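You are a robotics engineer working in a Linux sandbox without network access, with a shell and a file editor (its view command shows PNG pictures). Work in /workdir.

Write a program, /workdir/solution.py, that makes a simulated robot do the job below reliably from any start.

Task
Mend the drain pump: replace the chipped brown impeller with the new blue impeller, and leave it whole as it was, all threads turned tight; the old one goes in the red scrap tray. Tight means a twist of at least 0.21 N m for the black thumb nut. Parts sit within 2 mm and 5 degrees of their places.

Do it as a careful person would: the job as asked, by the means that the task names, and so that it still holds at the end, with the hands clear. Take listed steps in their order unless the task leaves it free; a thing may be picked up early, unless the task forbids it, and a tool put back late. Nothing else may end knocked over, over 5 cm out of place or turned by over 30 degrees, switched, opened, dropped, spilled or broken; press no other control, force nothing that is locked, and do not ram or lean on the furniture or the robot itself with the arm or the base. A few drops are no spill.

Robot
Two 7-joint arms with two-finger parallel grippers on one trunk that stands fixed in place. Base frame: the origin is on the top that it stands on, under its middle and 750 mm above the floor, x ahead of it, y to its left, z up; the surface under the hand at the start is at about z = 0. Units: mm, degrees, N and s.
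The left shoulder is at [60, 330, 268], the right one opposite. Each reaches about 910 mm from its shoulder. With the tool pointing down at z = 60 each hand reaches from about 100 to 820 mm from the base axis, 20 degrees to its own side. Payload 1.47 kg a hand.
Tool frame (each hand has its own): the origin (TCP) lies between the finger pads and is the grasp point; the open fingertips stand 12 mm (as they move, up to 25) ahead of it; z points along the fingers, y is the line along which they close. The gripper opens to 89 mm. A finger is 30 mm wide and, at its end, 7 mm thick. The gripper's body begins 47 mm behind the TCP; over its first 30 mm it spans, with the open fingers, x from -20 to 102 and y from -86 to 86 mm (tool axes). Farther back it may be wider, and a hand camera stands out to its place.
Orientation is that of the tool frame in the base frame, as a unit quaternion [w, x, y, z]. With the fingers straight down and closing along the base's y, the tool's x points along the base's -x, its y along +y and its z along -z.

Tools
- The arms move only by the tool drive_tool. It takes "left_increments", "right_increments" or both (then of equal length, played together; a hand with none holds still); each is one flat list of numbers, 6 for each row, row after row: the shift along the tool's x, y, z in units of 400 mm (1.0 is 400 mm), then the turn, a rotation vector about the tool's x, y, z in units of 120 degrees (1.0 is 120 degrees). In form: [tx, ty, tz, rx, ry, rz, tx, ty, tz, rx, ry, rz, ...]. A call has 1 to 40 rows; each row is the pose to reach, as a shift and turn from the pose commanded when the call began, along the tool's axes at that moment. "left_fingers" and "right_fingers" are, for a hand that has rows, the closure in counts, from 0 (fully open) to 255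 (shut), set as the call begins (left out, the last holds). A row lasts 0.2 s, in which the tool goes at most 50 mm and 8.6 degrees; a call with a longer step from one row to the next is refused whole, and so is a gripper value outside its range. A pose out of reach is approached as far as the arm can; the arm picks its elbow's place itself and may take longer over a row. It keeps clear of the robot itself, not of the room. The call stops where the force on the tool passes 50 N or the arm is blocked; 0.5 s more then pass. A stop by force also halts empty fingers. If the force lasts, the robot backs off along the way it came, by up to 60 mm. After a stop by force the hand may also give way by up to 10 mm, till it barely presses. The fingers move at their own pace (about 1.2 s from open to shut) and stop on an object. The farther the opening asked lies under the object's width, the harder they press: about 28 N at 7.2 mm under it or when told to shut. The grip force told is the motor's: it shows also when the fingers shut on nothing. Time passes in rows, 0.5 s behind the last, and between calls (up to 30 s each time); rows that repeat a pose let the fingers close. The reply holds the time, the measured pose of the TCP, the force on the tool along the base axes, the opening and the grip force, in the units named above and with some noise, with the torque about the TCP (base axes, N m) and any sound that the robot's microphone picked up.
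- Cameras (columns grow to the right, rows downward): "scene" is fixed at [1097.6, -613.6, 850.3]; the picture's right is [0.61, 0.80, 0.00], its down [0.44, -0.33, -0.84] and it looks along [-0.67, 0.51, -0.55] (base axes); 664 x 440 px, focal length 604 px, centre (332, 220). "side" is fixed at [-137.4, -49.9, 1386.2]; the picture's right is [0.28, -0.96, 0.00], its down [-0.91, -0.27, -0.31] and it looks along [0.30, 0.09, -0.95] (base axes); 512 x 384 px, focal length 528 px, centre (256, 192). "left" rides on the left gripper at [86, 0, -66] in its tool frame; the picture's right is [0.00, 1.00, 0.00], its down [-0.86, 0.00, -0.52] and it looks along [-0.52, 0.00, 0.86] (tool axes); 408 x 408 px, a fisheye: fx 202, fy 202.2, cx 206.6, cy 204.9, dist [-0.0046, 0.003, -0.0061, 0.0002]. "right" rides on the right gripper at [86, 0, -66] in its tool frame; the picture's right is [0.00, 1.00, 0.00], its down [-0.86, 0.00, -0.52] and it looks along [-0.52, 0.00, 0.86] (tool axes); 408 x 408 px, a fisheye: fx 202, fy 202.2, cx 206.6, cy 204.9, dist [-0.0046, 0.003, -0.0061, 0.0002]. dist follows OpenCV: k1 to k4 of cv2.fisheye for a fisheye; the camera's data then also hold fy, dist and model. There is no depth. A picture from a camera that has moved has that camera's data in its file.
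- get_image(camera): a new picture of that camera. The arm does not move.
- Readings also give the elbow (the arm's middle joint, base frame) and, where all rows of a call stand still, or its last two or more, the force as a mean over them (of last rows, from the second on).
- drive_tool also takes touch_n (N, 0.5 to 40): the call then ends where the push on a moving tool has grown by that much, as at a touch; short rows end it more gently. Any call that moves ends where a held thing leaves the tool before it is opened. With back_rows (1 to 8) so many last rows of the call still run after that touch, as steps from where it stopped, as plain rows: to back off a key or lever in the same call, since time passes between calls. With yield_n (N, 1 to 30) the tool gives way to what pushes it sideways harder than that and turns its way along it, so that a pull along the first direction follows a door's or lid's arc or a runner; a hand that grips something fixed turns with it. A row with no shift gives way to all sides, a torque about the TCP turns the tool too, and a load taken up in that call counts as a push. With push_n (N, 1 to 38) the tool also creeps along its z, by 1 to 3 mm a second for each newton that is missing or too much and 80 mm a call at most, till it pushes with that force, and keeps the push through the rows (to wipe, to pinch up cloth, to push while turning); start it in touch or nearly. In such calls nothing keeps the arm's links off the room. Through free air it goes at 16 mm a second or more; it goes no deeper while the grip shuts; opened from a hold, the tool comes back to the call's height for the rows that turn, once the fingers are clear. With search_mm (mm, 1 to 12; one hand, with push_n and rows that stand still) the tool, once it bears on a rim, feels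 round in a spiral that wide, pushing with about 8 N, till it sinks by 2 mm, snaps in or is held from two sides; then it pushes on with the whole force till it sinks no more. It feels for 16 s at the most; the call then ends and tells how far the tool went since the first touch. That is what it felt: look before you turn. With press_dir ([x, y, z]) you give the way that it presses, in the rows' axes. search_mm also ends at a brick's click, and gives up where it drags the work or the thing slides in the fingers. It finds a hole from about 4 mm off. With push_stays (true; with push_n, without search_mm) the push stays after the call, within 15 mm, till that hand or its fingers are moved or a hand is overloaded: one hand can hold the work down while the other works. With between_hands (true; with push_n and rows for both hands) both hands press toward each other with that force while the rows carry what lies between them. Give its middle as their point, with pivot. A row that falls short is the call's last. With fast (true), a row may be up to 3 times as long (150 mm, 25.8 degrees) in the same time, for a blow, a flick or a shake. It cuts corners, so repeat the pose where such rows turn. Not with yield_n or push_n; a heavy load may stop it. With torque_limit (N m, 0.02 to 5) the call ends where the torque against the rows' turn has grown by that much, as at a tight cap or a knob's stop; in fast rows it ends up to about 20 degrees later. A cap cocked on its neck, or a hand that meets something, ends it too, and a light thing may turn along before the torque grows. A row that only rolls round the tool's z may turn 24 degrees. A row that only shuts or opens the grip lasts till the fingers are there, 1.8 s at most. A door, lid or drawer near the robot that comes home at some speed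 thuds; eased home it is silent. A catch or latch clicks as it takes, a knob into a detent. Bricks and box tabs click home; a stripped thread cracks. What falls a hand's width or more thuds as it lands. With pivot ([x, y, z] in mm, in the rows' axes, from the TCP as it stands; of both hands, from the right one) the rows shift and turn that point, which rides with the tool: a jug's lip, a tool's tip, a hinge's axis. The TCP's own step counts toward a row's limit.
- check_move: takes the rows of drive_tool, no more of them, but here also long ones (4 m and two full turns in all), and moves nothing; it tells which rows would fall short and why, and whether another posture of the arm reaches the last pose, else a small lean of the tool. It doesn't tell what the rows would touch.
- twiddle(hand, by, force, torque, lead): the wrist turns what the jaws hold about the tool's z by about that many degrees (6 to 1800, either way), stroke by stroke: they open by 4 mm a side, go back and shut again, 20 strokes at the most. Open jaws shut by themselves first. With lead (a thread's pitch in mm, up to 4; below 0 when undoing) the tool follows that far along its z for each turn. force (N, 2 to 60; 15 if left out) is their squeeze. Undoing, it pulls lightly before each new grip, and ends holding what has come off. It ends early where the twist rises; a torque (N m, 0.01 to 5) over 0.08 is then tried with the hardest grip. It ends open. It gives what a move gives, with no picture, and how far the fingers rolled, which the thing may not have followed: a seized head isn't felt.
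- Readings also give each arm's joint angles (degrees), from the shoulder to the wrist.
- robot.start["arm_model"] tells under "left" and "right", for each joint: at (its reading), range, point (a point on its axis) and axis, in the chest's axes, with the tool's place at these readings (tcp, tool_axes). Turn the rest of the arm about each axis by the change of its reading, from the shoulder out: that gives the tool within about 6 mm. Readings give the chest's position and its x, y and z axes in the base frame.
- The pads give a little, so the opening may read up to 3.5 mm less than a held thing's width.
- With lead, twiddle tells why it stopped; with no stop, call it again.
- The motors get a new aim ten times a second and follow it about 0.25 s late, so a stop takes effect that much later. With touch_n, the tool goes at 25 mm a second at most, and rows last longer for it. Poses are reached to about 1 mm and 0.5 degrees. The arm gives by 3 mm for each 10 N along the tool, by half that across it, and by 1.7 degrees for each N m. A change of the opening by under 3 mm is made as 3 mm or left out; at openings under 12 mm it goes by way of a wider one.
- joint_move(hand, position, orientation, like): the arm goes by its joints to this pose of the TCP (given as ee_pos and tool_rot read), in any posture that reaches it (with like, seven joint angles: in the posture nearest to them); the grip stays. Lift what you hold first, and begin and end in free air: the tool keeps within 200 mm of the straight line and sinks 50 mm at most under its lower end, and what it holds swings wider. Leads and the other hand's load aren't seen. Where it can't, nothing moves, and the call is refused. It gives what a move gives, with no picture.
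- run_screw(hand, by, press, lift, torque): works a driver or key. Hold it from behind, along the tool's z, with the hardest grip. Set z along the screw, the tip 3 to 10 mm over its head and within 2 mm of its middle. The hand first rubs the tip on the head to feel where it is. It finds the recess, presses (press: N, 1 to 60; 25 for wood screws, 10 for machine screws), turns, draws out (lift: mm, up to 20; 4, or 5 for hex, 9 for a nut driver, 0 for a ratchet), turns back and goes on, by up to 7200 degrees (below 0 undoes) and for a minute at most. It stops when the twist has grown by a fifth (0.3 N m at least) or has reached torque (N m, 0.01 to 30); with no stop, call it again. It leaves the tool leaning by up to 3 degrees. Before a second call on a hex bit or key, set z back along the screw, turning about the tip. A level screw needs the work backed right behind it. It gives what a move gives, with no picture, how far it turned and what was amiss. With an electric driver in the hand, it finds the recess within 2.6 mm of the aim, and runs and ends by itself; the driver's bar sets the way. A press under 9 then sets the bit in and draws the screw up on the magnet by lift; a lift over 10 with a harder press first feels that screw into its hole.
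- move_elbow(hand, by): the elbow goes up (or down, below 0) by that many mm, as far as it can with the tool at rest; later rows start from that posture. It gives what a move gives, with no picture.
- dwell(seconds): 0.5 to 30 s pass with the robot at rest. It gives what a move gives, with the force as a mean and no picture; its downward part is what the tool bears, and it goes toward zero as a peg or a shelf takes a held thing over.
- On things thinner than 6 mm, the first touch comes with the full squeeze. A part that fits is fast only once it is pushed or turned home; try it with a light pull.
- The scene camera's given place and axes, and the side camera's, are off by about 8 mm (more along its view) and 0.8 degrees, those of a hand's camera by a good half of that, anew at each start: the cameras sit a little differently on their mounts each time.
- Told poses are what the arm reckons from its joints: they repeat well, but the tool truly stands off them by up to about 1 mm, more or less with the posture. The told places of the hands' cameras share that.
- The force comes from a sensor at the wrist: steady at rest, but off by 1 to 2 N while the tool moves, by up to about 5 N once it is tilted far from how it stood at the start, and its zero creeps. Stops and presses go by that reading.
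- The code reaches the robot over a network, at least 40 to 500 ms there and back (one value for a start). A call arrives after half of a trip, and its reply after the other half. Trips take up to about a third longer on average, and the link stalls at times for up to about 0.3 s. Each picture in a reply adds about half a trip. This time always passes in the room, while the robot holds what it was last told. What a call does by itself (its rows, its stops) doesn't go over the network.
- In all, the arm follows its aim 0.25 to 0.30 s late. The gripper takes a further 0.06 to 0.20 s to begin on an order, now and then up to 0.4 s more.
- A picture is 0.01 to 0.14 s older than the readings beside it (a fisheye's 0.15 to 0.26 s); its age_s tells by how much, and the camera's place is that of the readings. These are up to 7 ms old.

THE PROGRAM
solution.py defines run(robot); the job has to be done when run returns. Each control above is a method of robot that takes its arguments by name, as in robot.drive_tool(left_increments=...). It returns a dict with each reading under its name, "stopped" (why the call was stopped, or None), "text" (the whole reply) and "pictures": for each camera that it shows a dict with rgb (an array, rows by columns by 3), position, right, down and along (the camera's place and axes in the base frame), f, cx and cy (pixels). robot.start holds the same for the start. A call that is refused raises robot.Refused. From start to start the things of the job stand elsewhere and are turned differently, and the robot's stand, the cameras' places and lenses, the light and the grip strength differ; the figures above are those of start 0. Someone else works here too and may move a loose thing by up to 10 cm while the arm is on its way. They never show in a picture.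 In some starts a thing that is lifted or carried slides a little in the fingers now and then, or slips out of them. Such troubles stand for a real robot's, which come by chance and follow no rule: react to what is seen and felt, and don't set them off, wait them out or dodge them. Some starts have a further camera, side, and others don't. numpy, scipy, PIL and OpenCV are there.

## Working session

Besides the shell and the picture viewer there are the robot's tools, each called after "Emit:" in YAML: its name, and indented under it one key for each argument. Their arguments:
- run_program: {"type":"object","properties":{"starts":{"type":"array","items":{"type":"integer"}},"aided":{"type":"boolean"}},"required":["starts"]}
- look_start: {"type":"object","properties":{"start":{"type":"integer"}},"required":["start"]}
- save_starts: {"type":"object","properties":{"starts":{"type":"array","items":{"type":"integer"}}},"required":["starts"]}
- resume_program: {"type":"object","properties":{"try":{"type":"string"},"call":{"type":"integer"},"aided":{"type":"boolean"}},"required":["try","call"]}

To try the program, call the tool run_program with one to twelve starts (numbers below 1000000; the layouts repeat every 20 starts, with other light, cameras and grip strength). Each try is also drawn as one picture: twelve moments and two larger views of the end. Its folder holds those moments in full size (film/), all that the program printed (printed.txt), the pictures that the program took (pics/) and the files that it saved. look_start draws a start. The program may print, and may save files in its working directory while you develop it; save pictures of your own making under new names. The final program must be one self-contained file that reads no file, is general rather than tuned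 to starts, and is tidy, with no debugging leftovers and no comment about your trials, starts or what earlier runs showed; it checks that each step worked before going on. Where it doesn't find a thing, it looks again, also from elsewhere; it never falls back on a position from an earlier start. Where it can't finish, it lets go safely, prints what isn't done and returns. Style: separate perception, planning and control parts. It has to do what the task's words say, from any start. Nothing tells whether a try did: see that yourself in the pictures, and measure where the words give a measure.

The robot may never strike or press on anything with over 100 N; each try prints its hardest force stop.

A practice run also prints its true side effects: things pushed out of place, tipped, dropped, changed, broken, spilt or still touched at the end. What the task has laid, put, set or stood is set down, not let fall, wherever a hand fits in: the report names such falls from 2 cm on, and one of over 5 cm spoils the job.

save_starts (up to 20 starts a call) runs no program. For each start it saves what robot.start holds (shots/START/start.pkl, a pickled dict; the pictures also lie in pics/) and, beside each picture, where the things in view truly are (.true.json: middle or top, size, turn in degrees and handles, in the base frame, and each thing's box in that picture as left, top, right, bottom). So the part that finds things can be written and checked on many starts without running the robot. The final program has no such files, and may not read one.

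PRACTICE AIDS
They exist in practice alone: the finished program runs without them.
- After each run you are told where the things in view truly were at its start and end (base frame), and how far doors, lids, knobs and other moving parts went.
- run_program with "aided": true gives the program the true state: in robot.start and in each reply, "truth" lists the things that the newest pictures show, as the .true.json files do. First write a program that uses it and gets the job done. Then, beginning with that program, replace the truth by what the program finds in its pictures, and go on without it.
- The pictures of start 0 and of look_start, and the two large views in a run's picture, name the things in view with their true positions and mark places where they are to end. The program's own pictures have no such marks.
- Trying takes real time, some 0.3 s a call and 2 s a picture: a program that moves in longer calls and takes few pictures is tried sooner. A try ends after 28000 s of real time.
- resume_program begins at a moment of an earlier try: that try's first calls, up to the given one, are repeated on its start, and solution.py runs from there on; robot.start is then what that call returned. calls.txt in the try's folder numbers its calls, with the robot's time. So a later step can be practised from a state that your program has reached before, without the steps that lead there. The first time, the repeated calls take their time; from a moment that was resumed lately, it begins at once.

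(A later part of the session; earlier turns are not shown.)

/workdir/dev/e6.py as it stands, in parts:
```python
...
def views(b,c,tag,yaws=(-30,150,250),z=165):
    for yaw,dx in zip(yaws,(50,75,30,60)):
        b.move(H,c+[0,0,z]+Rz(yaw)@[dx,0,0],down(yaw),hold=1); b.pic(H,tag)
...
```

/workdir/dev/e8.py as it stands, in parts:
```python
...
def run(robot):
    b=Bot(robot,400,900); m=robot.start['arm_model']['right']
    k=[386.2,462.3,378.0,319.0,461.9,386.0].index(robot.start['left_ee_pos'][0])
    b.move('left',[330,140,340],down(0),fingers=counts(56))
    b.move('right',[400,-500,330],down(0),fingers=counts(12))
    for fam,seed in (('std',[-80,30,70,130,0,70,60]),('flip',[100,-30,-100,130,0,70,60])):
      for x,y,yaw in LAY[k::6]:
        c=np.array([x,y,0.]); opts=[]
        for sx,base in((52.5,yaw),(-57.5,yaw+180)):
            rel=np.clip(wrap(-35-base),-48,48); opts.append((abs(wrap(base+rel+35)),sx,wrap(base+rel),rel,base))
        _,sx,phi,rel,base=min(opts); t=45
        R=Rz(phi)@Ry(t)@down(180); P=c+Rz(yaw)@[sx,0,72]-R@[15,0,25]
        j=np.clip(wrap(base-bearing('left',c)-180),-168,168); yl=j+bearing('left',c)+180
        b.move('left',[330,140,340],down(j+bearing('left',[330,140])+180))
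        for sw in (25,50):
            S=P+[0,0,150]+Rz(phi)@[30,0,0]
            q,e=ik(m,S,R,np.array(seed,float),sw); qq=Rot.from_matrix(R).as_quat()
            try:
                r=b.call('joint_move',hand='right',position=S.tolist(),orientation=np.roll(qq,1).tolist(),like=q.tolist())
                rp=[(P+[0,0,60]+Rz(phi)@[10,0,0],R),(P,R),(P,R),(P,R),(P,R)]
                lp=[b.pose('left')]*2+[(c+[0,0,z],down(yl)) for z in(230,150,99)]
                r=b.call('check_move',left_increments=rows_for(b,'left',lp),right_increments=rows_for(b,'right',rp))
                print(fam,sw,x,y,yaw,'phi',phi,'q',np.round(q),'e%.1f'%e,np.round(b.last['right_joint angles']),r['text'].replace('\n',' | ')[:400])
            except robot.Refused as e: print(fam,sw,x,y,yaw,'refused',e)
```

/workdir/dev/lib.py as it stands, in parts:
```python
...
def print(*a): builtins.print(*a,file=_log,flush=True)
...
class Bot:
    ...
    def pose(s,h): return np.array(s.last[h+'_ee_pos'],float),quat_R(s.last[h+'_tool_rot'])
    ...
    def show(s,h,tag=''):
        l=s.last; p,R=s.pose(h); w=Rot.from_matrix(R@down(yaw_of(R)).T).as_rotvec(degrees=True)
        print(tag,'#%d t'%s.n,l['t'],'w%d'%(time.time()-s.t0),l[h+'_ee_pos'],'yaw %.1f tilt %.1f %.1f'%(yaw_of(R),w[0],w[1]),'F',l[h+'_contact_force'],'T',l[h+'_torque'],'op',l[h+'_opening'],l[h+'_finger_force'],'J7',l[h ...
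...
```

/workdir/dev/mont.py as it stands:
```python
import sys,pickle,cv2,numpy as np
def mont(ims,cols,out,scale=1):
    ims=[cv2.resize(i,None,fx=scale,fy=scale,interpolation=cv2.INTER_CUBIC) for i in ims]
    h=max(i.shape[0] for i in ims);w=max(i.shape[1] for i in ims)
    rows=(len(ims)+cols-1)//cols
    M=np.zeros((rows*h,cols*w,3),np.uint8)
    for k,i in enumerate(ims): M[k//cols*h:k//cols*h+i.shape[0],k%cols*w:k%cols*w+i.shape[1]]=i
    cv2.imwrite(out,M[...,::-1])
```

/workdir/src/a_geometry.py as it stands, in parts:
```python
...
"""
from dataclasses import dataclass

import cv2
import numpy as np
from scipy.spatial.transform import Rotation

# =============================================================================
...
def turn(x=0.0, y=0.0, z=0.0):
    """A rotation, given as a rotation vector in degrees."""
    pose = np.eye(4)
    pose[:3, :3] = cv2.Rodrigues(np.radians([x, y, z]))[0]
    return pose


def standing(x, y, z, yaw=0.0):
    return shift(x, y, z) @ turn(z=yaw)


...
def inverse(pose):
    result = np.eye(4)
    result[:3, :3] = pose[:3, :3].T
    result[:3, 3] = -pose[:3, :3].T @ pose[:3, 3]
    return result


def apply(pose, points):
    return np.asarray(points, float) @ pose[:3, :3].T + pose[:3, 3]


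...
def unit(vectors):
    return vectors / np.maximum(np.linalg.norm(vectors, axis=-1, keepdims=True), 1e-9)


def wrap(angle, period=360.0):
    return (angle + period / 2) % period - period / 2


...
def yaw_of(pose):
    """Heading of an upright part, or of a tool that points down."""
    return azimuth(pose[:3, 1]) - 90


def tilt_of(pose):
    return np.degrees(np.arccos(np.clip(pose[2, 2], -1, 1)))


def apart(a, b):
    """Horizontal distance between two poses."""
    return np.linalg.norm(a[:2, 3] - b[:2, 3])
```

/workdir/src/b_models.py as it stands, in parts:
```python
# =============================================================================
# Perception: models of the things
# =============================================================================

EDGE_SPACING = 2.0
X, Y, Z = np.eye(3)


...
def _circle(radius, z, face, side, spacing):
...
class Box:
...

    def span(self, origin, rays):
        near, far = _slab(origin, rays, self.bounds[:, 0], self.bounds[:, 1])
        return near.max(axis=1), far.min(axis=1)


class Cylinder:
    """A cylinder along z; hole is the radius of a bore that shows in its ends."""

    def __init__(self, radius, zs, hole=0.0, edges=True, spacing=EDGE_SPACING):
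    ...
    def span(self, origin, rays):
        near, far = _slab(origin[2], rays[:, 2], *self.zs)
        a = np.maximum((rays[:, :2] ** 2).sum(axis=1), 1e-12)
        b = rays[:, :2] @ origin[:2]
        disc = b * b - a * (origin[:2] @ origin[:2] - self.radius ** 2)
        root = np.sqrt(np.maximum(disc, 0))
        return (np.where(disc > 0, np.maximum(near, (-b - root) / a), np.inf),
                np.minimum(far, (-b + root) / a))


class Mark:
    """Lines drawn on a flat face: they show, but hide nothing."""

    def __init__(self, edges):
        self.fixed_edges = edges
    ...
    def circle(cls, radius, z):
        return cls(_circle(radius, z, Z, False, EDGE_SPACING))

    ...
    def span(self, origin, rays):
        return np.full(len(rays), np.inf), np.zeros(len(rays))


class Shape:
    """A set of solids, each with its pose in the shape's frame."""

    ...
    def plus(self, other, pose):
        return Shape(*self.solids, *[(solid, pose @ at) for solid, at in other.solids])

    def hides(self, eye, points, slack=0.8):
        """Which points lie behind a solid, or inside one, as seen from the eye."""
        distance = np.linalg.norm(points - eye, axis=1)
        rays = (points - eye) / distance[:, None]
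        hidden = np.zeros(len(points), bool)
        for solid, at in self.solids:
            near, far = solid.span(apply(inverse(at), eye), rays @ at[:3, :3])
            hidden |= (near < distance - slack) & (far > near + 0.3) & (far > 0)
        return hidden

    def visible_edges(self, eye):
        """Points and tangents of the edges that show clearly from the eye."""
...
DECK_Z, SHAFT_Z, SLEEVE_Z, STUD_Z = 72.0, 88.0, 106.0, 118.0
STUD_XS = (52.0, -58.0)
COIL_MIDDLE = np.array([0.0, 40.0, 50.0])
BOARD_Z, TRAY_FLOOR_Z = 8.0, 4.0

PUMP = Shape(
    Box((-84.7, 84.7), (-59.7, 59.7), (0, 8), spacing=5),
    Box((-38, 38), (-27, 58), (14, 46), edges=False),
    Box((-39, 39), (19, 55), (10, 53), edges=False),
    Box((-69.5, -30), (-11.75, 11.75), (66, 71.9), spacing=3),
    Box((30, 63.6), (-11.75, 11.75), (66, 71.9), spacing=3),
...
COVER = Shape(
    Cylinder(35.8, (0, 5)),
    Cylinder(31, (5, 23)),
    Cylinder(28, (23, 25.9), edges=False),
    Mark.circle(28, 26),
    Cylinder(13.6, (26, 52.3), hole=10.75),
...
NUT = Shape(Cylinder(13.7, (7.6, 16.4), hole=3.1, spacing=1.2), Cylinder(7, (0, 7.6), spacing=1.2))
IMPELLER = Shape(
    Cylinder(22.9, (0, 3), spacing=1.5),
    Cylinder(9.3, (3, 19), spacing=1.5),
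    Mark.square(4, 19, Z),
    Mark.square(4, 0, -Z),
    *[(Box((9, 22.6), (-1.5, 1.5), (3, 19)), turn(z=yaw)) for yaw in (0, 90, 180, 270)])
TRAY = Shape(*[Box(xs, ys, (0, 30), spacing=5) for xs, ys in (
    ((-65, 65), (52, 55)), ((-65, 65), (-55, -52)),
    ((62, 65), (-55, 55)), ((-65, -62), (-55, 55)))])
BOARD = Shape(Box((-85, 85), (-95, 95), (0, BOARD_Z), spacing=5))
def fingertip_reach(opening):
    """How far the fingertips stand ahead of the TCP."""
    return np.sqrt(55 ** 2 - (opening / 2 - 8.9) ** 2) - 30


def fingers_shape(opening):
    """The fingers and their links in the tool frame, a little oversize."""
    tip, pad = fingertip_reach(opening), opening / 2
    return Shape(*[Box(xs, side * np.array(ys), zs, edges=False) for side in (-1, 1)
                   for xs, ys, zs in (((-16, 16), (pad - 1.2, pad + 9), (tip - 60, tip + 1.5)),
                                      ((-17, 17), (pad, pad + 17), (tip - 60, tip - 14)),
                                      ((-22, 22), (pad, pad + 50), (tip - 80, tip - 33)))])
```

```bash
cd /workdir; python - <<'EOF'
p='src/a_geometry.py'; s=open(p).read()
s=s.replace('''from dataclasses import dataclass

import cv2
import numpy as np
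from scipy.spatial.transform import Rotation
''','''import copy
from dataclasses import dataclass
from functools import cache, cached_property

import cv2
import numpy as np
from scipy import ndimage
from scipy.spatial.transform import Rotation
''')
s=s.replace('''# =============================================================================


def shift(''','''# =============================================================================

X, Y, Z = np.eye(3)


def shift(''',1)
s=s.replace('''def tilt_of(pose):
    return np.degrees(np.arccos(np.clip(pose[2, 2], -1, 1)))
''','''def tilt_of(pose):
    """How far a pose's z axis leans from straight up."""
    return np.degrees(np.arccos(np.clip(pose[2, 2], -1, 1)))
''')
s=s.replace('''    return np.linalg.norm(a[:2, 3] - b[:2, 3])

''','''    return np.linalg.norm(a[:2, 3] - b[:2, 3])


def span(low, high, step):
    """Evenly spread values from low to high, at most a step apart."""
    return np.linspace(low, high, int(np.ceil((high - low) / step - 1e-6)) + 1)


def lattice(xs, ys, zs):
    return np.stack(np.meshgrid(xs, ys, zs, indexing="ij"), axis=-1).reshape(-1, 3).astype(float)


def disc_lattice(radius, step, zs=(0,)):
    points = lattice(span(-radius, radius, step), span(-radius, radius, step), zs)
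    return points[np.hypot(points[:, 0], points[:, 1]) <= radius + step / 2]

''')
open(p,'w').write(s)

p='src/b_models.py'; s=open(p).read()
s=s.replace("X, Y, Z = np.eye(3)\n","")
s=s.replace("def span(self","def crossing(self").replace("solid.span(","solid.crossing(")
s=s.replace('''        return near.max(axis=1), far.min(axis=1)
''','''        return near.max(axis=1), far.min(axis=1)

    def skin(self, step):
        points = lattice(*[span(*ends, step) for ends in self.bounds])
        return points[np.isclose(points[..., None], self.bounds).any(axis=(1, 2))]
''')
s=s.replace('''                np.minimum(far, (-b + root) / a))
''','''                np.minimum(far, (-b + root) / a))

    def skin(self, step):
        rings = [(self.radius, z) for z in span(*self.zs, step)]
        rings += [(radius, z) for radius in span(0, self.radius, step)[:-1] for z in self.zs]
        return np.concatenate([_circle(radius, z, Z, False, step)[:, 0] for radius, z in rings])
''')
s=s.replace('''        return np.full(len(rays), np.inf), np.zeros(len(rays))
''','''        return np.full(len(rays), np.inf), np.zeros(len(rays))

    def skin(self, step):
        return np.empty((0, 3))
''')
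s=s.replace('''    def hides(self, eye''','''    @cache
    def skin(self, step=2.5):
        """Points all over the solids' faces."""
        return np.concatenate([apply(at, solid.skin(step)) for solid, at in self.solids])

    def hides(self, eye''')
s=s.replace('''def fingers_shape(opening):''','''@cache
def fingers_shape(opening):''')
s=s.rstrip()+'''


@cache
def hand_skin(opening):
    """Points all over a hand and its wrist, in the tool frame."""
    tip, pad = fingertip_reach(opening), opening / 2
    fingers = Shape(*[Box(xs, side * np.array(ys), zs, edges=False) for side in (-1, 1)
                      for xs, ys, zs in (((-15, 15), (pad, pad + 7), (tip - 16, tip)),
                                         ((-16, 16), (pad, pad + 15), (tip - 36, tip - 16)),
                                         ((-20, 20), (pad, pad + 42), (-47, tip - 36)))])
    body = Shape(Box((-20, 102), (-45, 45), (-110, -47), edges=False),
                 Box((-20, 20), (-86, 86), (-77, -47), edges=False),
                 Cylinder(60, (-260, -77), edges=False))
    return np.concatenate([fingers.skin(6), body.skin(9)])


@dataclass(frozen=True)
class Kind:
    """What a loose part looks like and how it is taken."""

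    name: str
    shape: Shape
    colour: str
    bulk: float       # radius of the patch of colour that it shows
    middle: float     # height of its bulk over its underside
    period: float     # turn about its axis after which it looks the same; 0 if round
    grip_z: float     # height on its axis at which the jaws take it
    grip_depth: float  # how far that point lies ahead of the TCP
    grip_step: float  # turn about its axis from one way to take it to the next
    width: float      # the opening that holds it


THUMB_NUT = Kind("thumb nut", NUT, "black", 13, 11, 0, 12, 16, 15, 27)
PUMP_COVER = Kind("cover", COVER, "grey", 32, 18, 360, 44, 18, 15, 28.8)
NEW_IMPELLER = Kind("blue impeller", IMPELLER, "blue", 21, 8, 90, 11, 16, 90, 45.6)
OLD_IMPELLER = Kind("brown impeller", IMPELLER, "brown", 21, 8, 90, 11, 16, 90, 45.6)


'''
open(p,'w').write(s)
EOF
cat > src/c_fit.py <<'EOF'
# =============================================================================
# Perception: pictures, and fitting models to their edges
# =============================================================================

PICTURE_RADIUS = 216
GRIPPER_BODY_ROW = 308
EDGE_CONTRAST = 2.5
MOUNT_SIGMA = np.array([5.0, 5.0, 6.0, 0.7, 0.7, 0.7])

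# Pictures are balanced so that the table top has TABLE_RGB. A colour is then a
# hue, its tolerance, a range of saturation and a range of brightness.
TABLE_RGB = np.float32([0.33, 0.26, 0.45])
COLOURS = {
    "table": (262, 24, (0.24, 0.65), (0.10, 1.00)),
    "wood": (30, 9, (0.25, 0.52), (0.20, 1.50)),
    "red": (3, 9, (0.42, 1.00), (0.12, 1.50)),
    "orange": (23, 7, (0.58, 1.00), (0.22, 2.00)),
    "blue": (218, 13, (0.35, 1.00), (0.07, 1.20)),
    "brown": (29, 10, (0.48, 0.90), (0.07, 0.58)),
    "grey": (0, 180, (0.00, 0.20), (0.04, 0.68)),
    "black": (0, 180, (0.00, 0.20), (0.02, 0.37)),
}


def colour_mask(hsv, colour):
    hue, tolerance, saturation, brightness = COLOURS[colour]
    return ((np.abs(wrap(hsv[..., 0] - hue)) <= tolerance)
            & (hsv[..., 1] >= saturation[0]) & (hsv[..., 1] <= saturation[1])
            & (hsv[..., 2] >= brightness[0]) & (hsv[..., 2] <= brightness[1]))


class View:
    """One picture of the hand camera.

    `mount` corrects the told camera by a shift and a turn in its own axes; all
    views share the one array.
    """

    def __init__(self, picture, tool, opening, mount):
        self.tool, self.mount = tool, mount
        self.told = shift(*picture["position"])
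        self.told[:3, :3] = Rotation.from_matrix(np.column_stack(
            [picture["right"], picture["down"], picture["along"]])).as_matrix()
        self.focal = np.array([picture["f"], picture.get("fy", picture["f"])])
        self.centre = np.array([picture["cx"], picture["cy"]])
        self.distortion = np.r_[np.asarray(picture["dist"], float)[::-1], 1]
        self.smooth = cv2.GaussianBlur(np.array(picture["rgb"], np.float32), (0, 0), 0.6)
        self.blockers = Shape().plus(fingers_shape(round(opening)), tool)

    def behind(self, shape, pose):
        """This view, knowing that a further shape stands in it."""
        view = copy.copy(self)
        view.blockers = self.blockers.plus(shape, pose)
        return view

    def camera(self, mount=None):
        mount = self.mount if mount is None else mount
        return self.told @ shift(*mount[:3]) @ turn(*mount[3:])

    @property
    def eye(self):
        return self.camera()[:3, 3]

    def project(self, points, mount=None):
        local = apply(inverse(self.camera(mount)), points)
        radius = np.maximum(np.hypot(local[..., 0], local[..., 1]), 1e-9)
        angle = np.arctan2(radius, local[..., 2])
        bent = angle * np.polyval(self.distortion, np.minimum(angle, 1.5) ** 2)
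        return self.centre + local[..., :2] * (bent / radius)[..., None] * self.focal

    def at_height(self, pixels, z):
        """The points at height z that pixels show."""
        offset = (np.asarray(pixels) - self.centre) / self.focal
        angle = bent = np.maximum(np.linalg.norm(offset, axis=-1, keepdims=True), 1e-9)
        for _ in range(4):
            angle = bent / np.polyval(self.distortion, angle ** 2)
        rays = np.concatenate([np.sin(angle) * offset / bent, np.cos(angle)], axis=-1)
        rays = rays @ self.camera()[:3, :3].T
        return self.eye + rays * ((z - self.eye[2]) / np.minimum(rays[..., 2], -0.05))[..., None]

    def shows(self, points):
        """Which points lie in the picture and not behind the hand or another blocker."""
        pixels = self.project(points)
        shown = ((np.linalg.norm(pixels - self.centre, axis=1) < PICTURE_RADIUS)
                 & (pixels > 4).all(axis=1) & (pixels[:, 0] < self.smooth.shape[1] - 5)
                 & (pixels[:, 1] < GRIPPER_BODY_ROW))
        shown[shown] = ~self.blockers.hides(self.eye, points[shown])
        return shown

    def sample(self, image, points):
        """An image's values where it shows the points; NaN where it doesn't."""
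        shown = self.shows(points)
        columns, rows = np.rint(self.project(points[shown])).astype(int).T
        values = np.full(len(points), np.nan)
        values[shown] = image[rows, columns]
        return values

    @cached_property
    def hsv(self):
        table = colour_mask(cv2.cvtColor(self.smooth / 255, cv2.COLOR_RGB2HSV), "table")
        gain = TABLE_RGB / np.median(self.smooth[table], axis=0) if table.sum() > 500 else 1 / 255
        return cv2.cvtColor(self.smooth * np.float32(gain), cv2.COLOR_RGB2HSV)

    def mask(self, colour):
        return colour_mask(self.hsv, colour)

    def patch_sizes(self, colour):
        """For each pixel, the angle out to the rim of its patch of that colour."""
        mask = ndimage.binary_closing(self.mask(colour), iterations=2)
        holes, count = ndimage.label(~mask)
        mask |= (np.bincount(holes.ravel()) < 250)[holes]
        mask[GRIPPER_BODY_ROW:] = False
        return cv2.distanceTransform(mask.astype(np.uint8), cv2.DIST_L2, 5) / self.focal[0]

    def model_edges(self, shape, pose):
        """A shape's visible edge points, with their pixels and their normals there."""
        points, tangents = shape.visible_edges(apply(inverse(pose), self.eye))
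        placed = apply(pose, points)
        pixels = self.project(placed)
        along = self.project(apply(pose, points + 0.2 * tangents)) - pixels
        distance = np.linalg.norm(placed - self.eye, axis=1)
        end_on = np.linalg.norm(along, axis=1) < 0.2 * 0.3 * self.focal[0] / distance
        keep = self.shows(placed) & ~end_on
        return points[keep], pixels[keep], unit(along[keep, ::-1] * [1, -1])

    def nearest_edges(self, pixels, normals, reach):
        """Offsets along the normals to the picture's edges, and how clear these are."""
        steps = np.arange(-reach - 1, reach + 1.01, 0.5)
        grid = pixels[:, None] + steps[None, :, None] * normals[:, None]
        sideways = normals[:, None, ::-1] * [1, -1]
        profile = sum(cv2.remap(self.smooth, (grid + side * sideways).astype(np.float32), None,
                                cv2.INTER_LINEAR) for side in (-0.8, 0, 0.8)) / 3
        slope = np.linalg.norm(profile[:, 2:] - profile[:, :-2], axis=2)
        before, here, after = slope[:, :-2], slope[:, 1:-1], slope[:, 2:]
        steps = steps[2:-2]
        merit = np.sqrt(here) * np.exp(-(steps / reach) ** 2) * ((here >= before) & (here > after))
        best = np.arange(len(pixels)), merit.argmax(axis=1)
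        bend = np.minimum(before[best] - 2 * here[best] + after[best], -1e-6)
        offset = steps[best[1]] + np.clip(0.25 * (before[best] - after[best]) / bend, -0.25, 0.25)
        clarity = here[best] ** 2 / (here[best] ** 2 + (2 * EDGE_CONTRAST) ** 2)
        return offset, clarity * (merit[best] > 0)

    @cached_property
    def edge_maps(self):
        """Edge strength for each of 8 directions, spread by a pixel or two."""
        dx, dy = (cv2.Sobel(self.smooth, cv2.CV_32F, *order, scale=1 / 8)
                  for order in ((1, 0), (0, 1)))
        total = (dx ** 2 + dy ** 2).sum(axis=2) + 1e-6
        maps = []
        for angle in np.arange(8, dtype=np.float32) * np.pi / 8:
            energy = ((dx * np.cos(angle) + dy * np.sin(angle)) ** 2).sum(axis=2)
            strength = energy / (energy + (3 * EDGE_CONTRAST) ** 2) * (energy / total) ** 3
            maps.append(cv2.GaussianBlur(cv2.dilate(strength, np.ones((2, 2))), (0, 0), 1.0))
        return np.stack(maps)


def slide(views, shape, pose, offsets):
    """Try a shape at each of many small offsets (base axes): best score and pose."""
    scores, count = np.zeros(len(offsets)), 10
    for view in views:
        points, pixels, normals = view.model_edges(shape, pose)
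        keep = slice(None, None, max(1, len(points) // 150))
        placed, pixels, normals = apply(pose, points[keep]), pixels[keep], normals[keep]
        flow = np.stack([view.project(placed + axis) - pixels for axis in (X, Y, Z)])
        moved = pixels + np.tensordot(offsets, flow, axes=1)
        moved = np.clip(np.rint(moved), 0, view.edge_maps.shape[1] - 1).astype(int)
        direction = np.rint(np.arctan2(normals[:, 1], normals[:, 0]) * 8 / np.pi).astype(int) % 8
        scores += view.edge_maps[direction, moved[..., 1], moved[..., 0]].sum(axis=1)
        count += len(pixels)
    return scores.max() / count, shift(*offsets[scores.argmax()]) @ pose


def best_slides(views, shape, poses, offsets, count):
    tried = sorted((slide(views, shape, pose, offsets) for pose in poses), key=lambda t: -t[0])
    return [pose for _, pose in tried[:count]]


def nudged(pose, change):
    """A pose shifted and turned about its own origin, along the base axes."""
    result = turn(*change[3:6]) @ pose
    result[:3, 3] = pose[:3, 3] + change[:3]
    return result


def solve(residuals, start, sigma, rounds):
    """Robust Gauss-Newton with a prior around zero; a sigma of 0 holds a value."""
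    value, free = start.copy(), np.flatnonzero(sigma)
    for _ in range(rounds):
        errors, weights, scale = residuals(value)
        jacobian = np.stack([(residuals(value + step)[0] - errors) / 0.02
                             for step in 0.02 * np.eye(len(value))[free]], axis=1)
        weights = weights / (1 + (errors / scale) ** 2) ** 2
        normal = jacobian.T @ (jacobian * weights[:, None]) + np.diag(sigma[free] ** -2.0)
        slope = jacobian.T @ (weights * errors) + value[free] / sigma[free] ** 2
        value[free] -= np.linalg.solve(normal, slope)
    return value


def fit(views, shape, pose, sigma, reaches=(4, 3, 2, 2), with_mount=False):
    """Refine a pose on the edges in the views, and if asked the camera's mount too.

    sigma tells how far each of x, y, z and the turns about them may be off.
    """
    mount = views[0].mount
    value = np.r_[np.zeros(6), mount]
    sigma = np.r_[sigma, MOUNT_SIGMA * with_mount]
    for reach in reaches:
        matches, clarities = [], []
        for view in views:
            points, pixels, normals = view.model_edges(shape, nudged(pose, value))
            if len(points):
                offset, clarity = view.nearest_edges(pixels, normals, reach)
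                matches.append((view, points, pixels + offset[:, None] * normals, normals))
                clarities.append(clarity)
        if not matches:
            break

        def residuals(trial):
            placed = nudged(pose, trial)
            errors = [((view.project(apply(placed, points), trial[6:]) - found) * normals).sum(1)
                      for view, points, found, normals in matches]
            return np.concatenate(errors), np.concatenate(clarities), 0.6 * reach

        value = solve(residuals, value, sigma, rounds=2)
        mount[:] = value[6:]
    return nudged(pose, value)


def agreement(views, shape, pose):
    """The share of a shape's visible edges that the pictures bear out."""
    support, count = 0.0, 10.0
    for view in views:
        points, pixels, normals = view.model_edges(shape, pose)
        if len(points):
            offset, clarity = view.nearest_edges(pixels, normals, 2.5)
            support += (clarity * np.exp(-(offset / 1.2) ** 2)).sum()
            count += len(points)
    return support / count


def colour_share(views, kind, pose):
    """The share of a part's outline that is filled with its colour."""
    points = apply(pose, kind.shape.skin(6))
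    points += 0.15 * (apply(pose, kind.middle * Z) - points)
    values = np.concatenate([view.sample(view.mask(kind.colour), points) for view in views])
    return np.nansum(values) / (np.isfinite(values).sum() + 5)


def calibrate(views, shape, pose):
    """Find the camera's mount from several views of one standing thing; gives its pose."""
    corners = lattice((-60, 60), (-40, 40), (0, 120))
    pixels = []
    for view in views:
        guesses = [pose @ turn(z=yaw) for yaw in (-4, -2, 0, 2, 4)]
        seen = best_slides([view], shape, guesses, disc_lattice(18, 1.5), 1)[0]
        pixels.append(view.project(apply(fit([view], shape, seen, (5, 5, 6, 1, 1, 3)), corners)))

    def residuals(trial):
        placed = apply(nudged(pose, trial), corners)
        errors = np.ravel([view.project(placed, trial[6:]) for view in views]) - np.ravel(pixels)
        return errors, np.ones(len(errors)), 20

    mount = views[0].mount
    value = solve(residuals, np.r_[np.zeros(6), mount], np.r_[20, 20, 0, 0, 0, 10, MOUNT_SIGMA], 3)
    mount[:] = value[6:]
    return fit(views, shape, nudged(pose, value), (5, 5, 0, 0, 0, 3), (3, 3, 2, 2, 2), True)


EOF
cat > dev/P.py <<'EOF'
import sys,glob,pickle,os,time,json
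exec(compile(''.join(open(f).read() for f in sorted(glob.glob('/workdir/src/[a-h]_*.py'))),'src','exec'))
from mont import mont
np.set_printoptions(precision=2,suppress=True,linewidth=200)
def load(run): return [s for s in pickle.load(open(f'/workdir/runs/{run}/shots.pkl','rb')) if s['cam']=='left']
def toolpose(r,h='left'):
    T=shift(*r[h+'_ee_pos']); T[:3,:3]=Rotation.from_quat(np.roll(r[h+'_tool_rot'],-1)).as_matrix(); return T
def mkview(s,mount):
    v=View(s['pic'],toolpose(s['read']),s['read']['left_opening'],mount); v.rgb=np.ascontiguousarray(s['pic']['rgb']); return v
def th(s,name): return [t for t in (s['truth'] or []) if name in t['name'] and 'centre' in t]
def overlay(view,shape,pose,k=4,half=None,col=(0,255,0)):
    im=cv2.resize(view.rgb,None,fx=k,fy=k,interpolation=cv2.INTER_CUBIC)
    _,px,n=view.model_edges(shape,pose)
    for p in px: cv2.circle(im,tuple(np.rint((p+0.5)*k-0.5).astype(int).tolist()),1,col,-1)
    if half:
        c=((px.min(0)+px.max(0))/2) if len(px) else np.array([204,204]); c=np.clip(c,half,408-half).astype(int)
        im=im[(c[1]-half)*k:(c[1]+half)*k,(c[0]-half)*k:(c[0]+half)*k]
    return im
def whole(nuts=(0,1)):
    s=PUMP.plus(COVER,shift(z=DECK_Z))
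    for i in nuts: s=s.plus(NUT,shift(STUD_XS[i],0,SLEEVE_Z))
    return s
MOUNTS={'0':[-0.9,-2.77,-3.61,-0.07,0.35,0.39],'4':[4.83,2.66,3.73,0.02,0.27,0.06],'8':[1.27,3.08,3.24,0.34,-0.12,-0.12],'14':[-0.13,0.33,-3.45,-0.2,0.1,-0.22],'22':[2.74,4.39,-5.11,0.05,0.07,0.06],'25':[-0.6,6.61,3.82,-0.41,0.29,0.16]}
def starttruth(k):
    T={}
    for f in glob.glob(f'/workdir/shots/{k}/pics/*.true.json'):
        d=json.load(open(f)); d=d if isinstance(d,list) else d.get('things',d)
        for t in d: T.setdefault(t['name'],t)
    return T
EOF
cd dev; python - <<'EOF'
from P import *
S=load('009_start22'); mount=np.array(MOUNTS['22']); ims=[]
for i in (9,13,20,28,38,2):
    v=mkview(S[i],mount); im=cv2.resize(v.rgb,None,fx=1.5,fy=1.5); P=apply(v.tool,hand_skin(round(S[i]['read']['left_opening']))); loc=apply(inverse(v.tool),P)
    for p in v.project(P[(loc[:,2]>-47.1)&(np.abs(loc[:,0])<21)]): cv2.circle(im,tuple(np.rint(p*1.5).astype(int).tolist()),1,(0,255,0),-1)
    ims.append(im)
print(len(P))
mont(ims,3,'../v/m.png')
EOF
```

```text
2986
```

View /workdir/v/m.png

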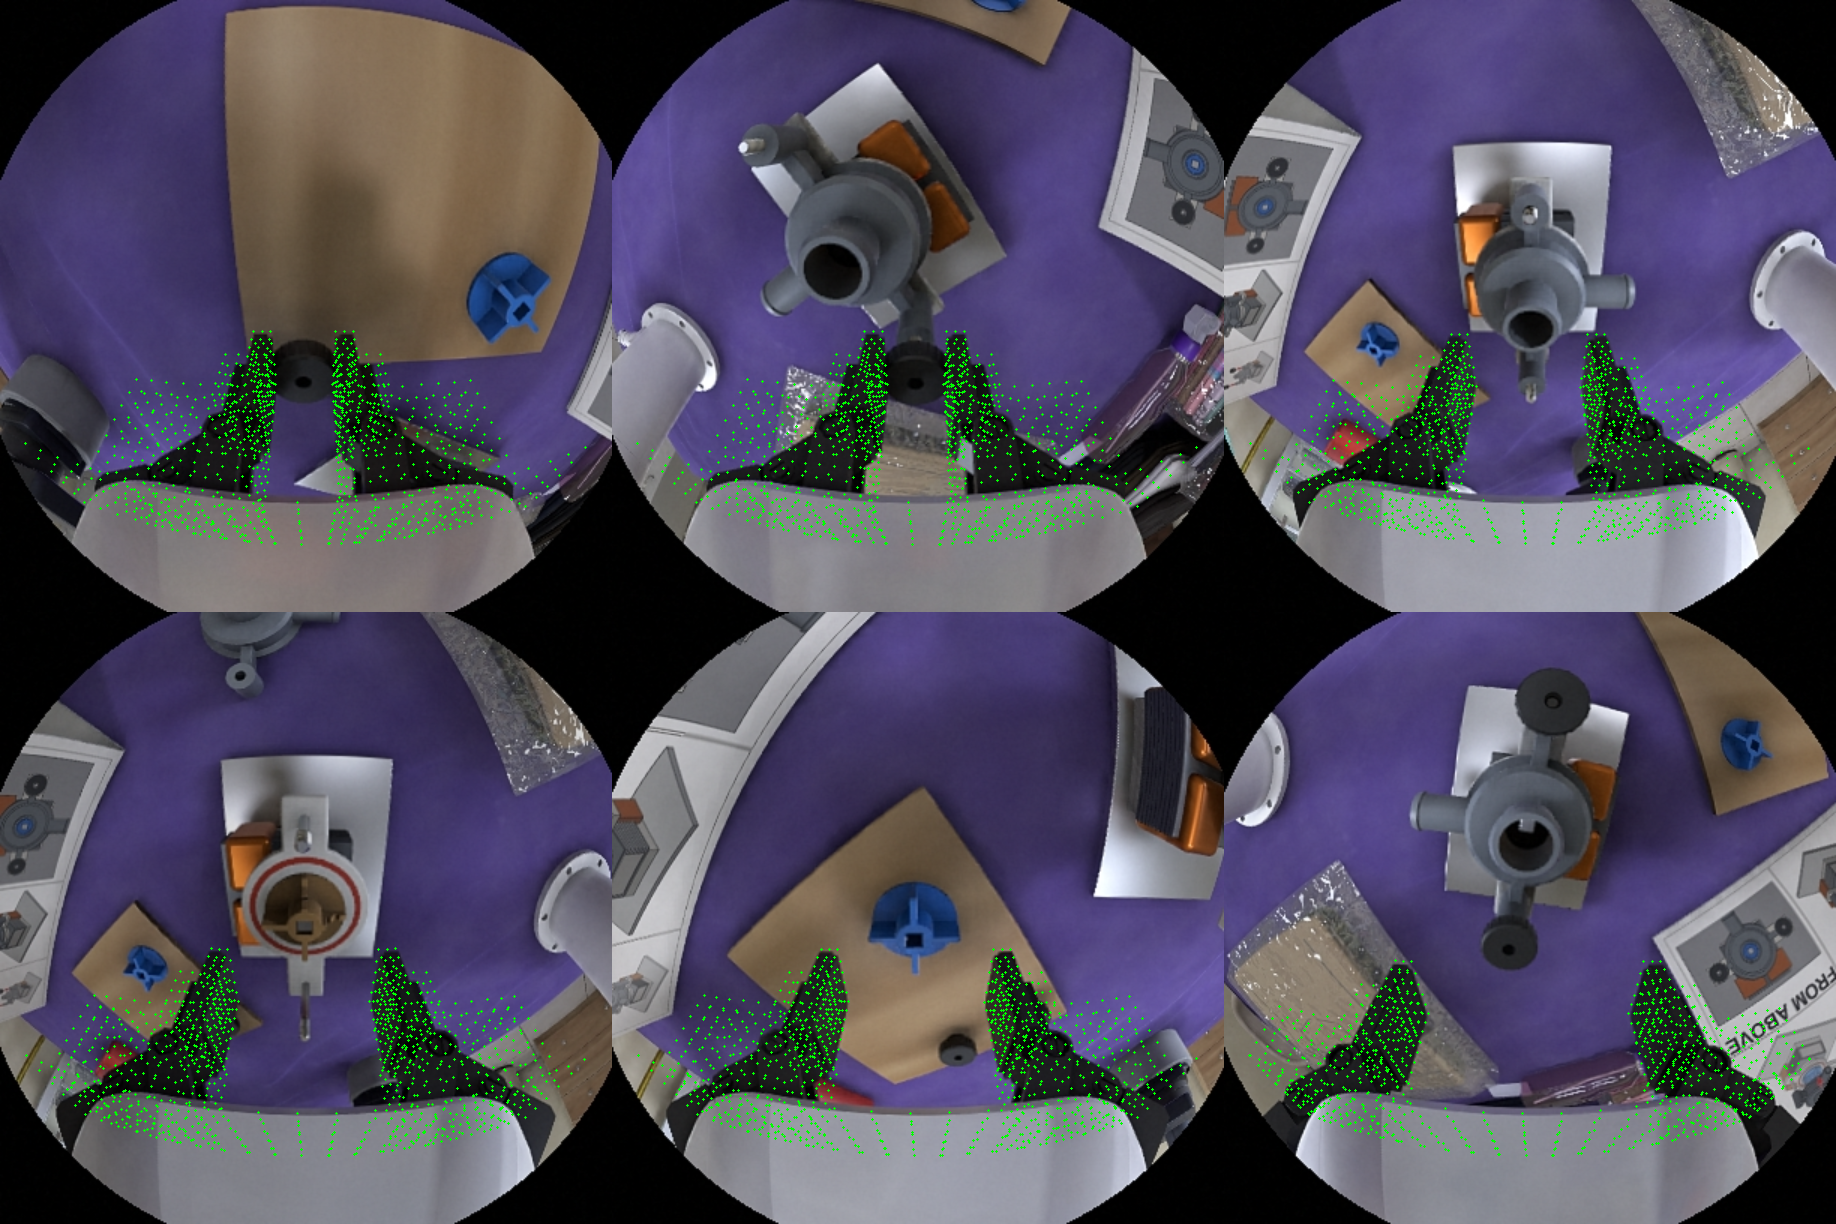

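```bash
cd /workdir; python - <<'EOF'
p='src/b_models.py'; s=open(p).read()
s=s.replace('''                                         ((-20, 20), (pad, pad + 42), (-47, tip - 36)))])''','''                                         ((-20, 20), (pad, pad + 25), (tip - 48, tip - 36)),
                                         ((-20, 20), (pad, pad + 41), (-47, tip - 48)))])''')
open(p,'w').write(s)
EOF
cat > src/d_find.py <<'EOF'
# =============================================================================
# Perception: finding the things, and what is known about the scene
# =============================================================================

GOOD_MATCH = 0.45
SURE_MATCH = 0.6
CELL = 3.0
GRID_XS, GRID_YS = np.arange(-150, 750, CELL), np.arange(-660, 660, CELL)
GRID = lattice(GRID_XS, GRID_YS, (0,))
ROBOT_POSTS = ((60, 330), (60, -330), (0, 0))


def cells(points):
    """Indices of the grid cells under points."""
    return tuple(np.clip(np.rint((points[..., axis] - line[0]) / CELL), 0, len(line) - 1).astype(int)
                 for axis, line in enumerate((GRID_XS, GRID_YS)))


def within(pose, half_x, half_y, points):
    local = apply(inverse(pose), points)
    return (np.abs(local[..., 0]) < half_x) & (np.abs(local[..., 1]) < half_y)


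@dataclass(eq=False)
class Part:
    kind: Kind
    seat: np.ndarray            # its place in the pump's frame
    mounted: bool = True
    pose: np.ndarray = None     # where it was last seen lying loose


class Scene:
    def __init__(self):
        self.pump = self.board = self.tray = None
        self.nuts = [Part(THUMB_NUT, shift(x, 0, SLEEVE_Z)) for x in STUD_XS]
        self.cover = Part(PUMP_COVER, shift(z=DECK_Z))
        self.old = Part(OLD_IMPELLER, shift(z=DECK_Z))
        self.new = Part(NEW_IMPELLER, shift(z=DECK_Z), mounted=False)
        self.parts = [*self.nuts, self.cover, self.old, self.new]
        self.open_table = np.zeros((len(GRID_XS), len(GRID_YS)), bool)

    def pump_shape(self, without=None):
        shape = PUMP
        for part in self.parts:
            shut_in = self.cover.mounted and part.kind.shape is IMPELLER
            if part.mounted and part is not without and not shut_in:
                shape = shape.plus(part.kind.shape, part.seat)
        return shape

    def things(self, without=None):
        """Shapes and poses of all that is known to stand on the table."""
        things = [(PUMP, self.pump), (BOARD, self.board), (TRAY, self.tray)]
        for part in self.parts:
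            if part is not without and self.pump is not None:
                things.append((part.kind.shape, self.pump @ part.seat if part.mounted else part.pose))
        return [(shape, pose) for shape, pose in things if pose is not None]

    def ground(self, points):
        """Height of the flat surface on which something would lie at these points."""
        heights = np.zeros(len(points))
        for pose, half_x, half_y, z in ((self.board, 83, 93, BOARD_Z), (self.pump, 83, 58, PLATE_Z),
                                        (self.tray, 62, 52, TRAY_FLOOR_Z)):
            if pose is not None:
                heights[within(pose, half_x, half_y, points)] = z
        return heights

    def known_heights(self, without=None):
        heights = self.ground(GRID).reshape(self.open_table.shape)
        for shape, pose in self.things(without):
            points = apply(pose, shape.skin())
            np.maximum.at(heights, cells(points), points[:, 2])
        return ndimage.grey_closing(heights, 2)

    def note_open_table(self, views):
        """Mark where the table is bare, or bears nothing but things of the job."""
        for view in views:
            self.open_table |= (view.sample(view.mask("table"), GRID) == 1).reshape(
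                self.open_table.shape)
        self.open_table |= ndimage.binary_dilation(self.known_heights() > 0, iterations=4)

    def heights(self, without=None):
        """A map of heights to keep above. What isn't known is taken to rise steeply."""
        unknown = ndimage.binary_opening(~self.open_table, iterations=3)
        heights = np.minimum(2.0 * CELL * ndimage.distance_transform_edt(unknown), 270)
        for post in ROBOT_POSTS:
            heights[(np.linalg.norm(GRID[:, :2] - post, axis=1) < 65).reshape(heights.shape)] = 270
        return np.maximum(heights, self.known_heights(without))


def patch_centres(view, colour):
    """Pixels in the middle of patches of a colour, and the angles out to their rims."""
    sizes = view.patch_sizes(colour)
    rows, columns = np.nonzero((sizes == ndimage.maximum_filter(sizes, 7)) & (sizes > 0.008))
    return np.c_[columns, rows], sizes[rows, columns]


def spread(points, gap, count):
    """The first points that lie a gap apart."""
    chosen = []
    for point in points:
        if len(chosen) < count and all(np.linalg.norm(point - other) > gap for other in chosen):
            chosen.append(point)
    return chosen


def best_of(scored):
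    """The pose with the best score, if that is good enough."""
    score, pose = max(scored, key=lambda pair: pair[0], default=(0, None))
    return pose if score >= GOOD_MATCH else None


def find_pump(views, shape):
    """Look for the pump around each orange patch, which may be one of its coils."""
    scored = []
    for view in views:
        pixels, sizes = patch_centres(view, "orange")
        spots = view.at_height(pixels[np.argsort(-sizes)], COIL_MIDDLE[2])
        for spot in spread(spots[np.linalg.norm(spots - view.eye, axis=1) < 600], 45, 4):
            guesses = [standing(*spot, yaw) @ shift(*-COIL_MIDDLE) for yaw in range(0, 360, 8)]
            for guess in best_slides([view], shape, guesses, disc_lattice(32, 2.5), 3):
                pose = fit([view], shape, guess, (5, 5, 6, 0, 0, 4))
                scored.append((agreement([view], shape, pose), shift(z=-pose[2, 3]) @ pose))
    return best_of(scored)


def follow_pump(view, shape, pose):
    """The pump's pose in a view, if it still stands about where it did."""
    guesses = [pose @ turn(z=yaw) for yaw in (0, -2, 2, -4, 4)]
    guesses = [pose] + best_slides([view], shape, guesses, disc_lattice(12, 1), 1)
    poses = [fit([view], shape, guess, (3, 3, 0, 0, 0, 2), (3, 2, 2)) for guess in guesses]
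    return best_of((agreement([view], shape, pose), pose) for pose in poses)


def find_rectangle(views, shape, colour):
    """Find the board or the tray as a patch of its colour and about its size."""
    size = np.ptp(shape.skin(), axis=0)
    scored = []
    for view in views:
        mask = ndimage.binary_opening(view.mask(colour)).astype(np.uint8)
        for contour in cv2.findContours(mask, cv2.RETR_EXTERNAL, cv2.CHAIN_APPROX_NONE)[0]:
            outline = view.at_height(contour[:, 0], 0.7 * size[2])[:, :2].astype(np.float32)
            middle, sides, yaw = cv2.minAreaRect(outline)
            if np.abs(np.sort(sides) / np.sort(size[:2]) - 1).max() > 0.3:
                continue
            guesses = [standing(*middle, 0, yaw + quarter + change)
                       for quarter in (0, 90) for change in (-6, -3, 0, 3, 6)]
            for guess in best_slides([view], shape, guesses, disc_lattice(16, 2), 3):
                pose = fit([view], shape, guess, (5, 5, 0, 0, 0, 3))
                scored.append((agreement([view], shape, pose), pose))
    return best_of(scored)


def colour_spots(views, kind):
    """Points at which the views agree on a patch of a part's colour and size, best first."""
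    heights = np.arange(10.0, 140, 4)
    maps = [view.patch_sizes(kind.colour) for view in views]
    spots, merits = [np.empty((0, 3))], [np.empty(0)]
    for view in views:
        pixels, sizes = patch_centres(view, kind.colour)
        points = view.at_height(pixels[:, None], heights[None]).reshape(-1, 3)
        radii = np.array([other.sample(sizes, points) * np.linalg.norm(points - other.eye, axis=1)
                          for other, sizes in zip(views, maps)])
        misfit = np.abs(np.log(np.maximum(radii, 1) / kind.bulk))
        shown = np.isfinite(radii)
        merit = np.where(shown, 1 - misfit, 0).sum(axis=0) / np.sqrt(shown.sum(axis=0) + 0.1)
        merit = merit - 0.003 * np.abs(points[:, 2] - kind.middle - 4)
        best = merit.reshape(-1, len(heights)).argmax(axis=1) + np.arange(len(pixels)) * len(heights)
        spots.append(points[best])
        merits.append(merit[best])
    spots, merits = np.concatenate(spots), np.concatenate(merits)
    order = np.argsort(-merits)
    return spots[order[merits[order] > 0.25]]


def attitudes(kind, tilts, step):
    return [turn(z=heading) @ turn(y=tilt) @ turn(z=spin) for tilt in tilts
            for heading in span(0, 360, step / max(np.sin(np.radians(tilt)), 1e-3))[:-1]
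            for spin in np.arange(0, kind.period or 1, step)]


def match(views, scene, kind, pose):
    """How well a loose part at a pose explains the views, from 0 to about 0.8."""
    points = apply(pose, kind.shape.skin())
    gap = (points[:, 2] - scene.ground(points)).min()
    if gap > 0 and within(scene.pump, 75, 65, pose[:3, 3]):
        gap = min(gap, 2)
    return (agreement(views, kind.shape, pose) * min(1, colour_share(views, kind, pose) / 0.7)
            / (1 + (gap / 5) ** 4))


def refit(views, kind, pose, lean):
    """Refine a loose part's pose; it may have leant by some degrees from this one."""
    middle = shift(z=kind.middle)
    shape = Shape().plus(kind.shape, inverse(middle))
    sigma = (4, 4, 2 if lean else 0, lean, lean, 8)
    return fit(views, shape, pose @ middle, sigma, (5, 4, 3, 2, 2)) @ inverse(middle)


def poses_at(views, scene, kind, spot, tilts, step, count):
    """Scored poses of a part whose bulk lies near a spot, for these tilts of its axis."""
    guesses = []
    for attitude in attitudes(kind, tilts, step):
        pose = shift(*spot) @ attitude @ shift(z=-kind.middle)
        points = apply(pose, kind.shape.skin(6))
        gap = (points[:, 2] - scene.ground(points)).min()
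        guesses.append(shift(z=-gap * (gap < 30)) @ pose)
    offsets = disc_lattice(6 + 0.4 * kind.bulk, 2, (-6, -3, 0, 3, 6) if spot[2] > 50 else (0,))
    poses = [refit(views, kind, guess, 10)
             for guess in best_slides(views, kind.shape, guesses, offsets, count)]
    return [(match(views, scene, kind, pose), pose) for pose in poses]


def find_part(views, scene, part, near, radius):
    """A loose part's pose, however it lies, if it is within a radius of a point."""
    kind = part.kind
    views = [view.behind(scene.pump_shape(), scene.pump) for view in views]
    spots = colour_spots(views, kind)
    spots = spots[np.linalg.norm(spots[:, :2] - near[:2], axis=1) < radius]
    for shape, pose in scene.things(without=part):
        if shape is not PUMP and shape is not BOARD and shape is not TRAY:
            spots = spots[np.linalg.norm(spots - apply(pose, 10 * Z), axis=1) > 20]
    spots = spread(spots, kind.bulk, 5)
    scored = []
    for tilts, step, count in (((0, 180), 10, 3), (span(20, 160, 23.5), 22.5, 8)):
        for spot in spots:
            scored += poses_at(views, scene, kind, spot, tilts, step, count)
            score, pose = max(scored, key=lambda pair: pair[0])
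            if score >= SURE_MATCH and (tilt_of(pose) < 30 or len(tilts) > 2):
                return pose
    return best_of(scored)


def follow_part(views, scene, part):
    """A loose part's refined pose, if it still lies about as it did."""
    views = [view.behind(scene.pump_shape(), scene.pump) for view in views]
    guess = slide(views[-1:], part.kind.shape, part.pose, disc_lattice(4, 1))[1]
    pose = refit(views, part.kind, guess, 5)
    return best_of([(min(match([view], scene, part.kind, pose) for view in views), pose)])


def find_in_hand(view, kind, grip):
    """A held part's pose in the tool frame, given how it was taken to sit there."""
    scored = []
    for depth in (0, 3, 6):
        guess = slide([view], kind.shape, view.tool @ shift(z=depth) @ grip, disc_lattice(3, 1))[1]
        pose = fit([view], kind.shape, guess, (2, 2, 2, 3, 3, 3), (5, 4, 3, 2, 2))
        scored.append((agreement([view], kind.shape, pose), inverse(view.tool) @ pose))
    return best_of(scored)


EOF
sed -i 's/^BOARD_Z, TRAY_FLOOR_Z = 8.0, 4.0/PLATE_Z, BOARD_Z, TRAY_FLOOR_Z = 8.0, 8.0, 4.0/; s/(-59.7, 59.7), (0, 8), spacing/(-59.7, 59.7), (0, PLATE_Z), spacing/' src/b_models.py
cat > dev/t2.py <<'EOF'
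from P import *
def err(T,t,per=360):
    if T is None: return '   NONE   '
    return '%5.1f %5.1f %5.1f'%(*(T[:2,3]-t['centre'][:2]),wrap(yaw_of(T)-t['yaw'],per))
for k in range(int(sys.argv[1]),int(sys.argv[2])):
    st=pickle.load(open(f'/workdir/shots/{k}/start.pkl','rb')); v=View(st['pictures']['left'],toolpose(st),88.8,np.zeros(6)); T=starttruth(k)
    sc=Scene(); t=time.time(); sc.pump=find_pump([v],sc.pump_shape()); t1=time.time()-t
    sc.board=find_rectangle([v],BOARD,'wood'); sc.tray=find_rectangle([v],TRAY,'red'); t2=time.time()-t
    ag=lambda sh,P: ' %.2f'%agreement([v],sh,P) if P is not None else ''
    b=find_part([v],sc,sc.new,np.array([300,0,0]),400) if sc.pump is not None else None
    print(k,st['left_ee_pos'],'pump',err(sc.pump,T['pump motor']),ag(sc.pump_shape(),sc.pump),'| board',err(sc.board,T['pump parts board'],180),ag(BOARD,sc.board),'| tray',err(sc.tray,T['red scrap tray'],180),ag(TRAY,sc.tray),'| blue',err(b,T['new blue impeller'],90),'' if b is None else '%.0f %.2f'%(tilt_of(b),match([v],sc,NEW_IMPELLER,b)),'%.1f %.1f %.1f'%(t1,t2,time.time()-t),flush=True)
EOF
cd dev; (timeout 500 python t2.py 0 10 > /tmp/a.txt 2>&1 & timeout 500 python t2.py 10 20 > /tmp/b.txt 2>&1; wait); cat /tmp/a.txt /tmp/b.txt
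```

```text
0 [386.2, 64.1, 337.0] pump   3.8  -2.8   0.5  0.68 | board   3.4  -2.6  -0.1  0.83 | tray   1.9  -7.0   1.2  0.55 | blue   4.1  -1.4 -42.3 157 0.55 2.1 2.2 3.6
1 [462.3, 16.4, 300.6] pump  -1.5   3.2  -0.1  0.51 | board  -0.3   2.8   0.0  0.73 | tray   3.0   3.0   0.5  0.55 | blue   7.7   0.9  25.7 170 0.66 2.0 2.0 3.5
2 [378.0, 104.2, 293.7] pump   3.7  -4.8   0.3  0.76 | board   1.9  -3.3   0.0  0.90 | tray   2.4  -2.0  -0.1  0.59 | blue   1.1  -0.5  14.2 163 0.63 1.9 2.1 3.6
Traceback (most recent call last):
  File "/workdir/dev/t2.py", line 11, in <module>
    print(k,st['left_ee_pos'],'pump',err(sc.pump,T['pump motor']),ag(sc.pump_shape(),sc.pump),'| board',err(sc.board,T['pump parts board'],180),ag(BOARD,sc.board),'| tray',err(sc.tray,T['red scrap tray'],180),ag(TRAY,sc.tray),'| blue',err(b,T['new blue impeller'],90),'' if b is None else '%.0f %.2f'%(tilt_of(b),match([v],sc,NEW_IMPELLER,b)),'%.1f %.1f %.1f'%(t1,t2,time.time()-t),flush=True)
                                                                                                                                                                                        ~^^^^^^^^^^^^^^^^^^
KeyError: 'red scrap tray'
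Traceback (most recent call last):
  File "/workdir/dev/t2.py", line 11, in <module>
    print(k,st['left_ee_pos'],'pump',err(sc.pump,T['pump motor']),ag(sc.pump_shape(),sc.pump),'| board',err(sc.board,T['pump parts board'],180),ag(BOARD,sc.board),'| tray',err(sc.tray,T['red scrap tray'],180),ag(TRAY,sc.tray),'| blue',err(b,T['new blue impeller'],90),'' if b is None else '%.0f %.2f'%(tilt_of(b),match([v],sc,NEW_IMPELLER,b)),'%.1f %.1f %.1f'%(t1,t2,time.time()-t),flush=True)
                                                                                                                                                                                        ~^^^^^^^^^^^^^^^^^^
KeyError: 'red scrap tray'
```

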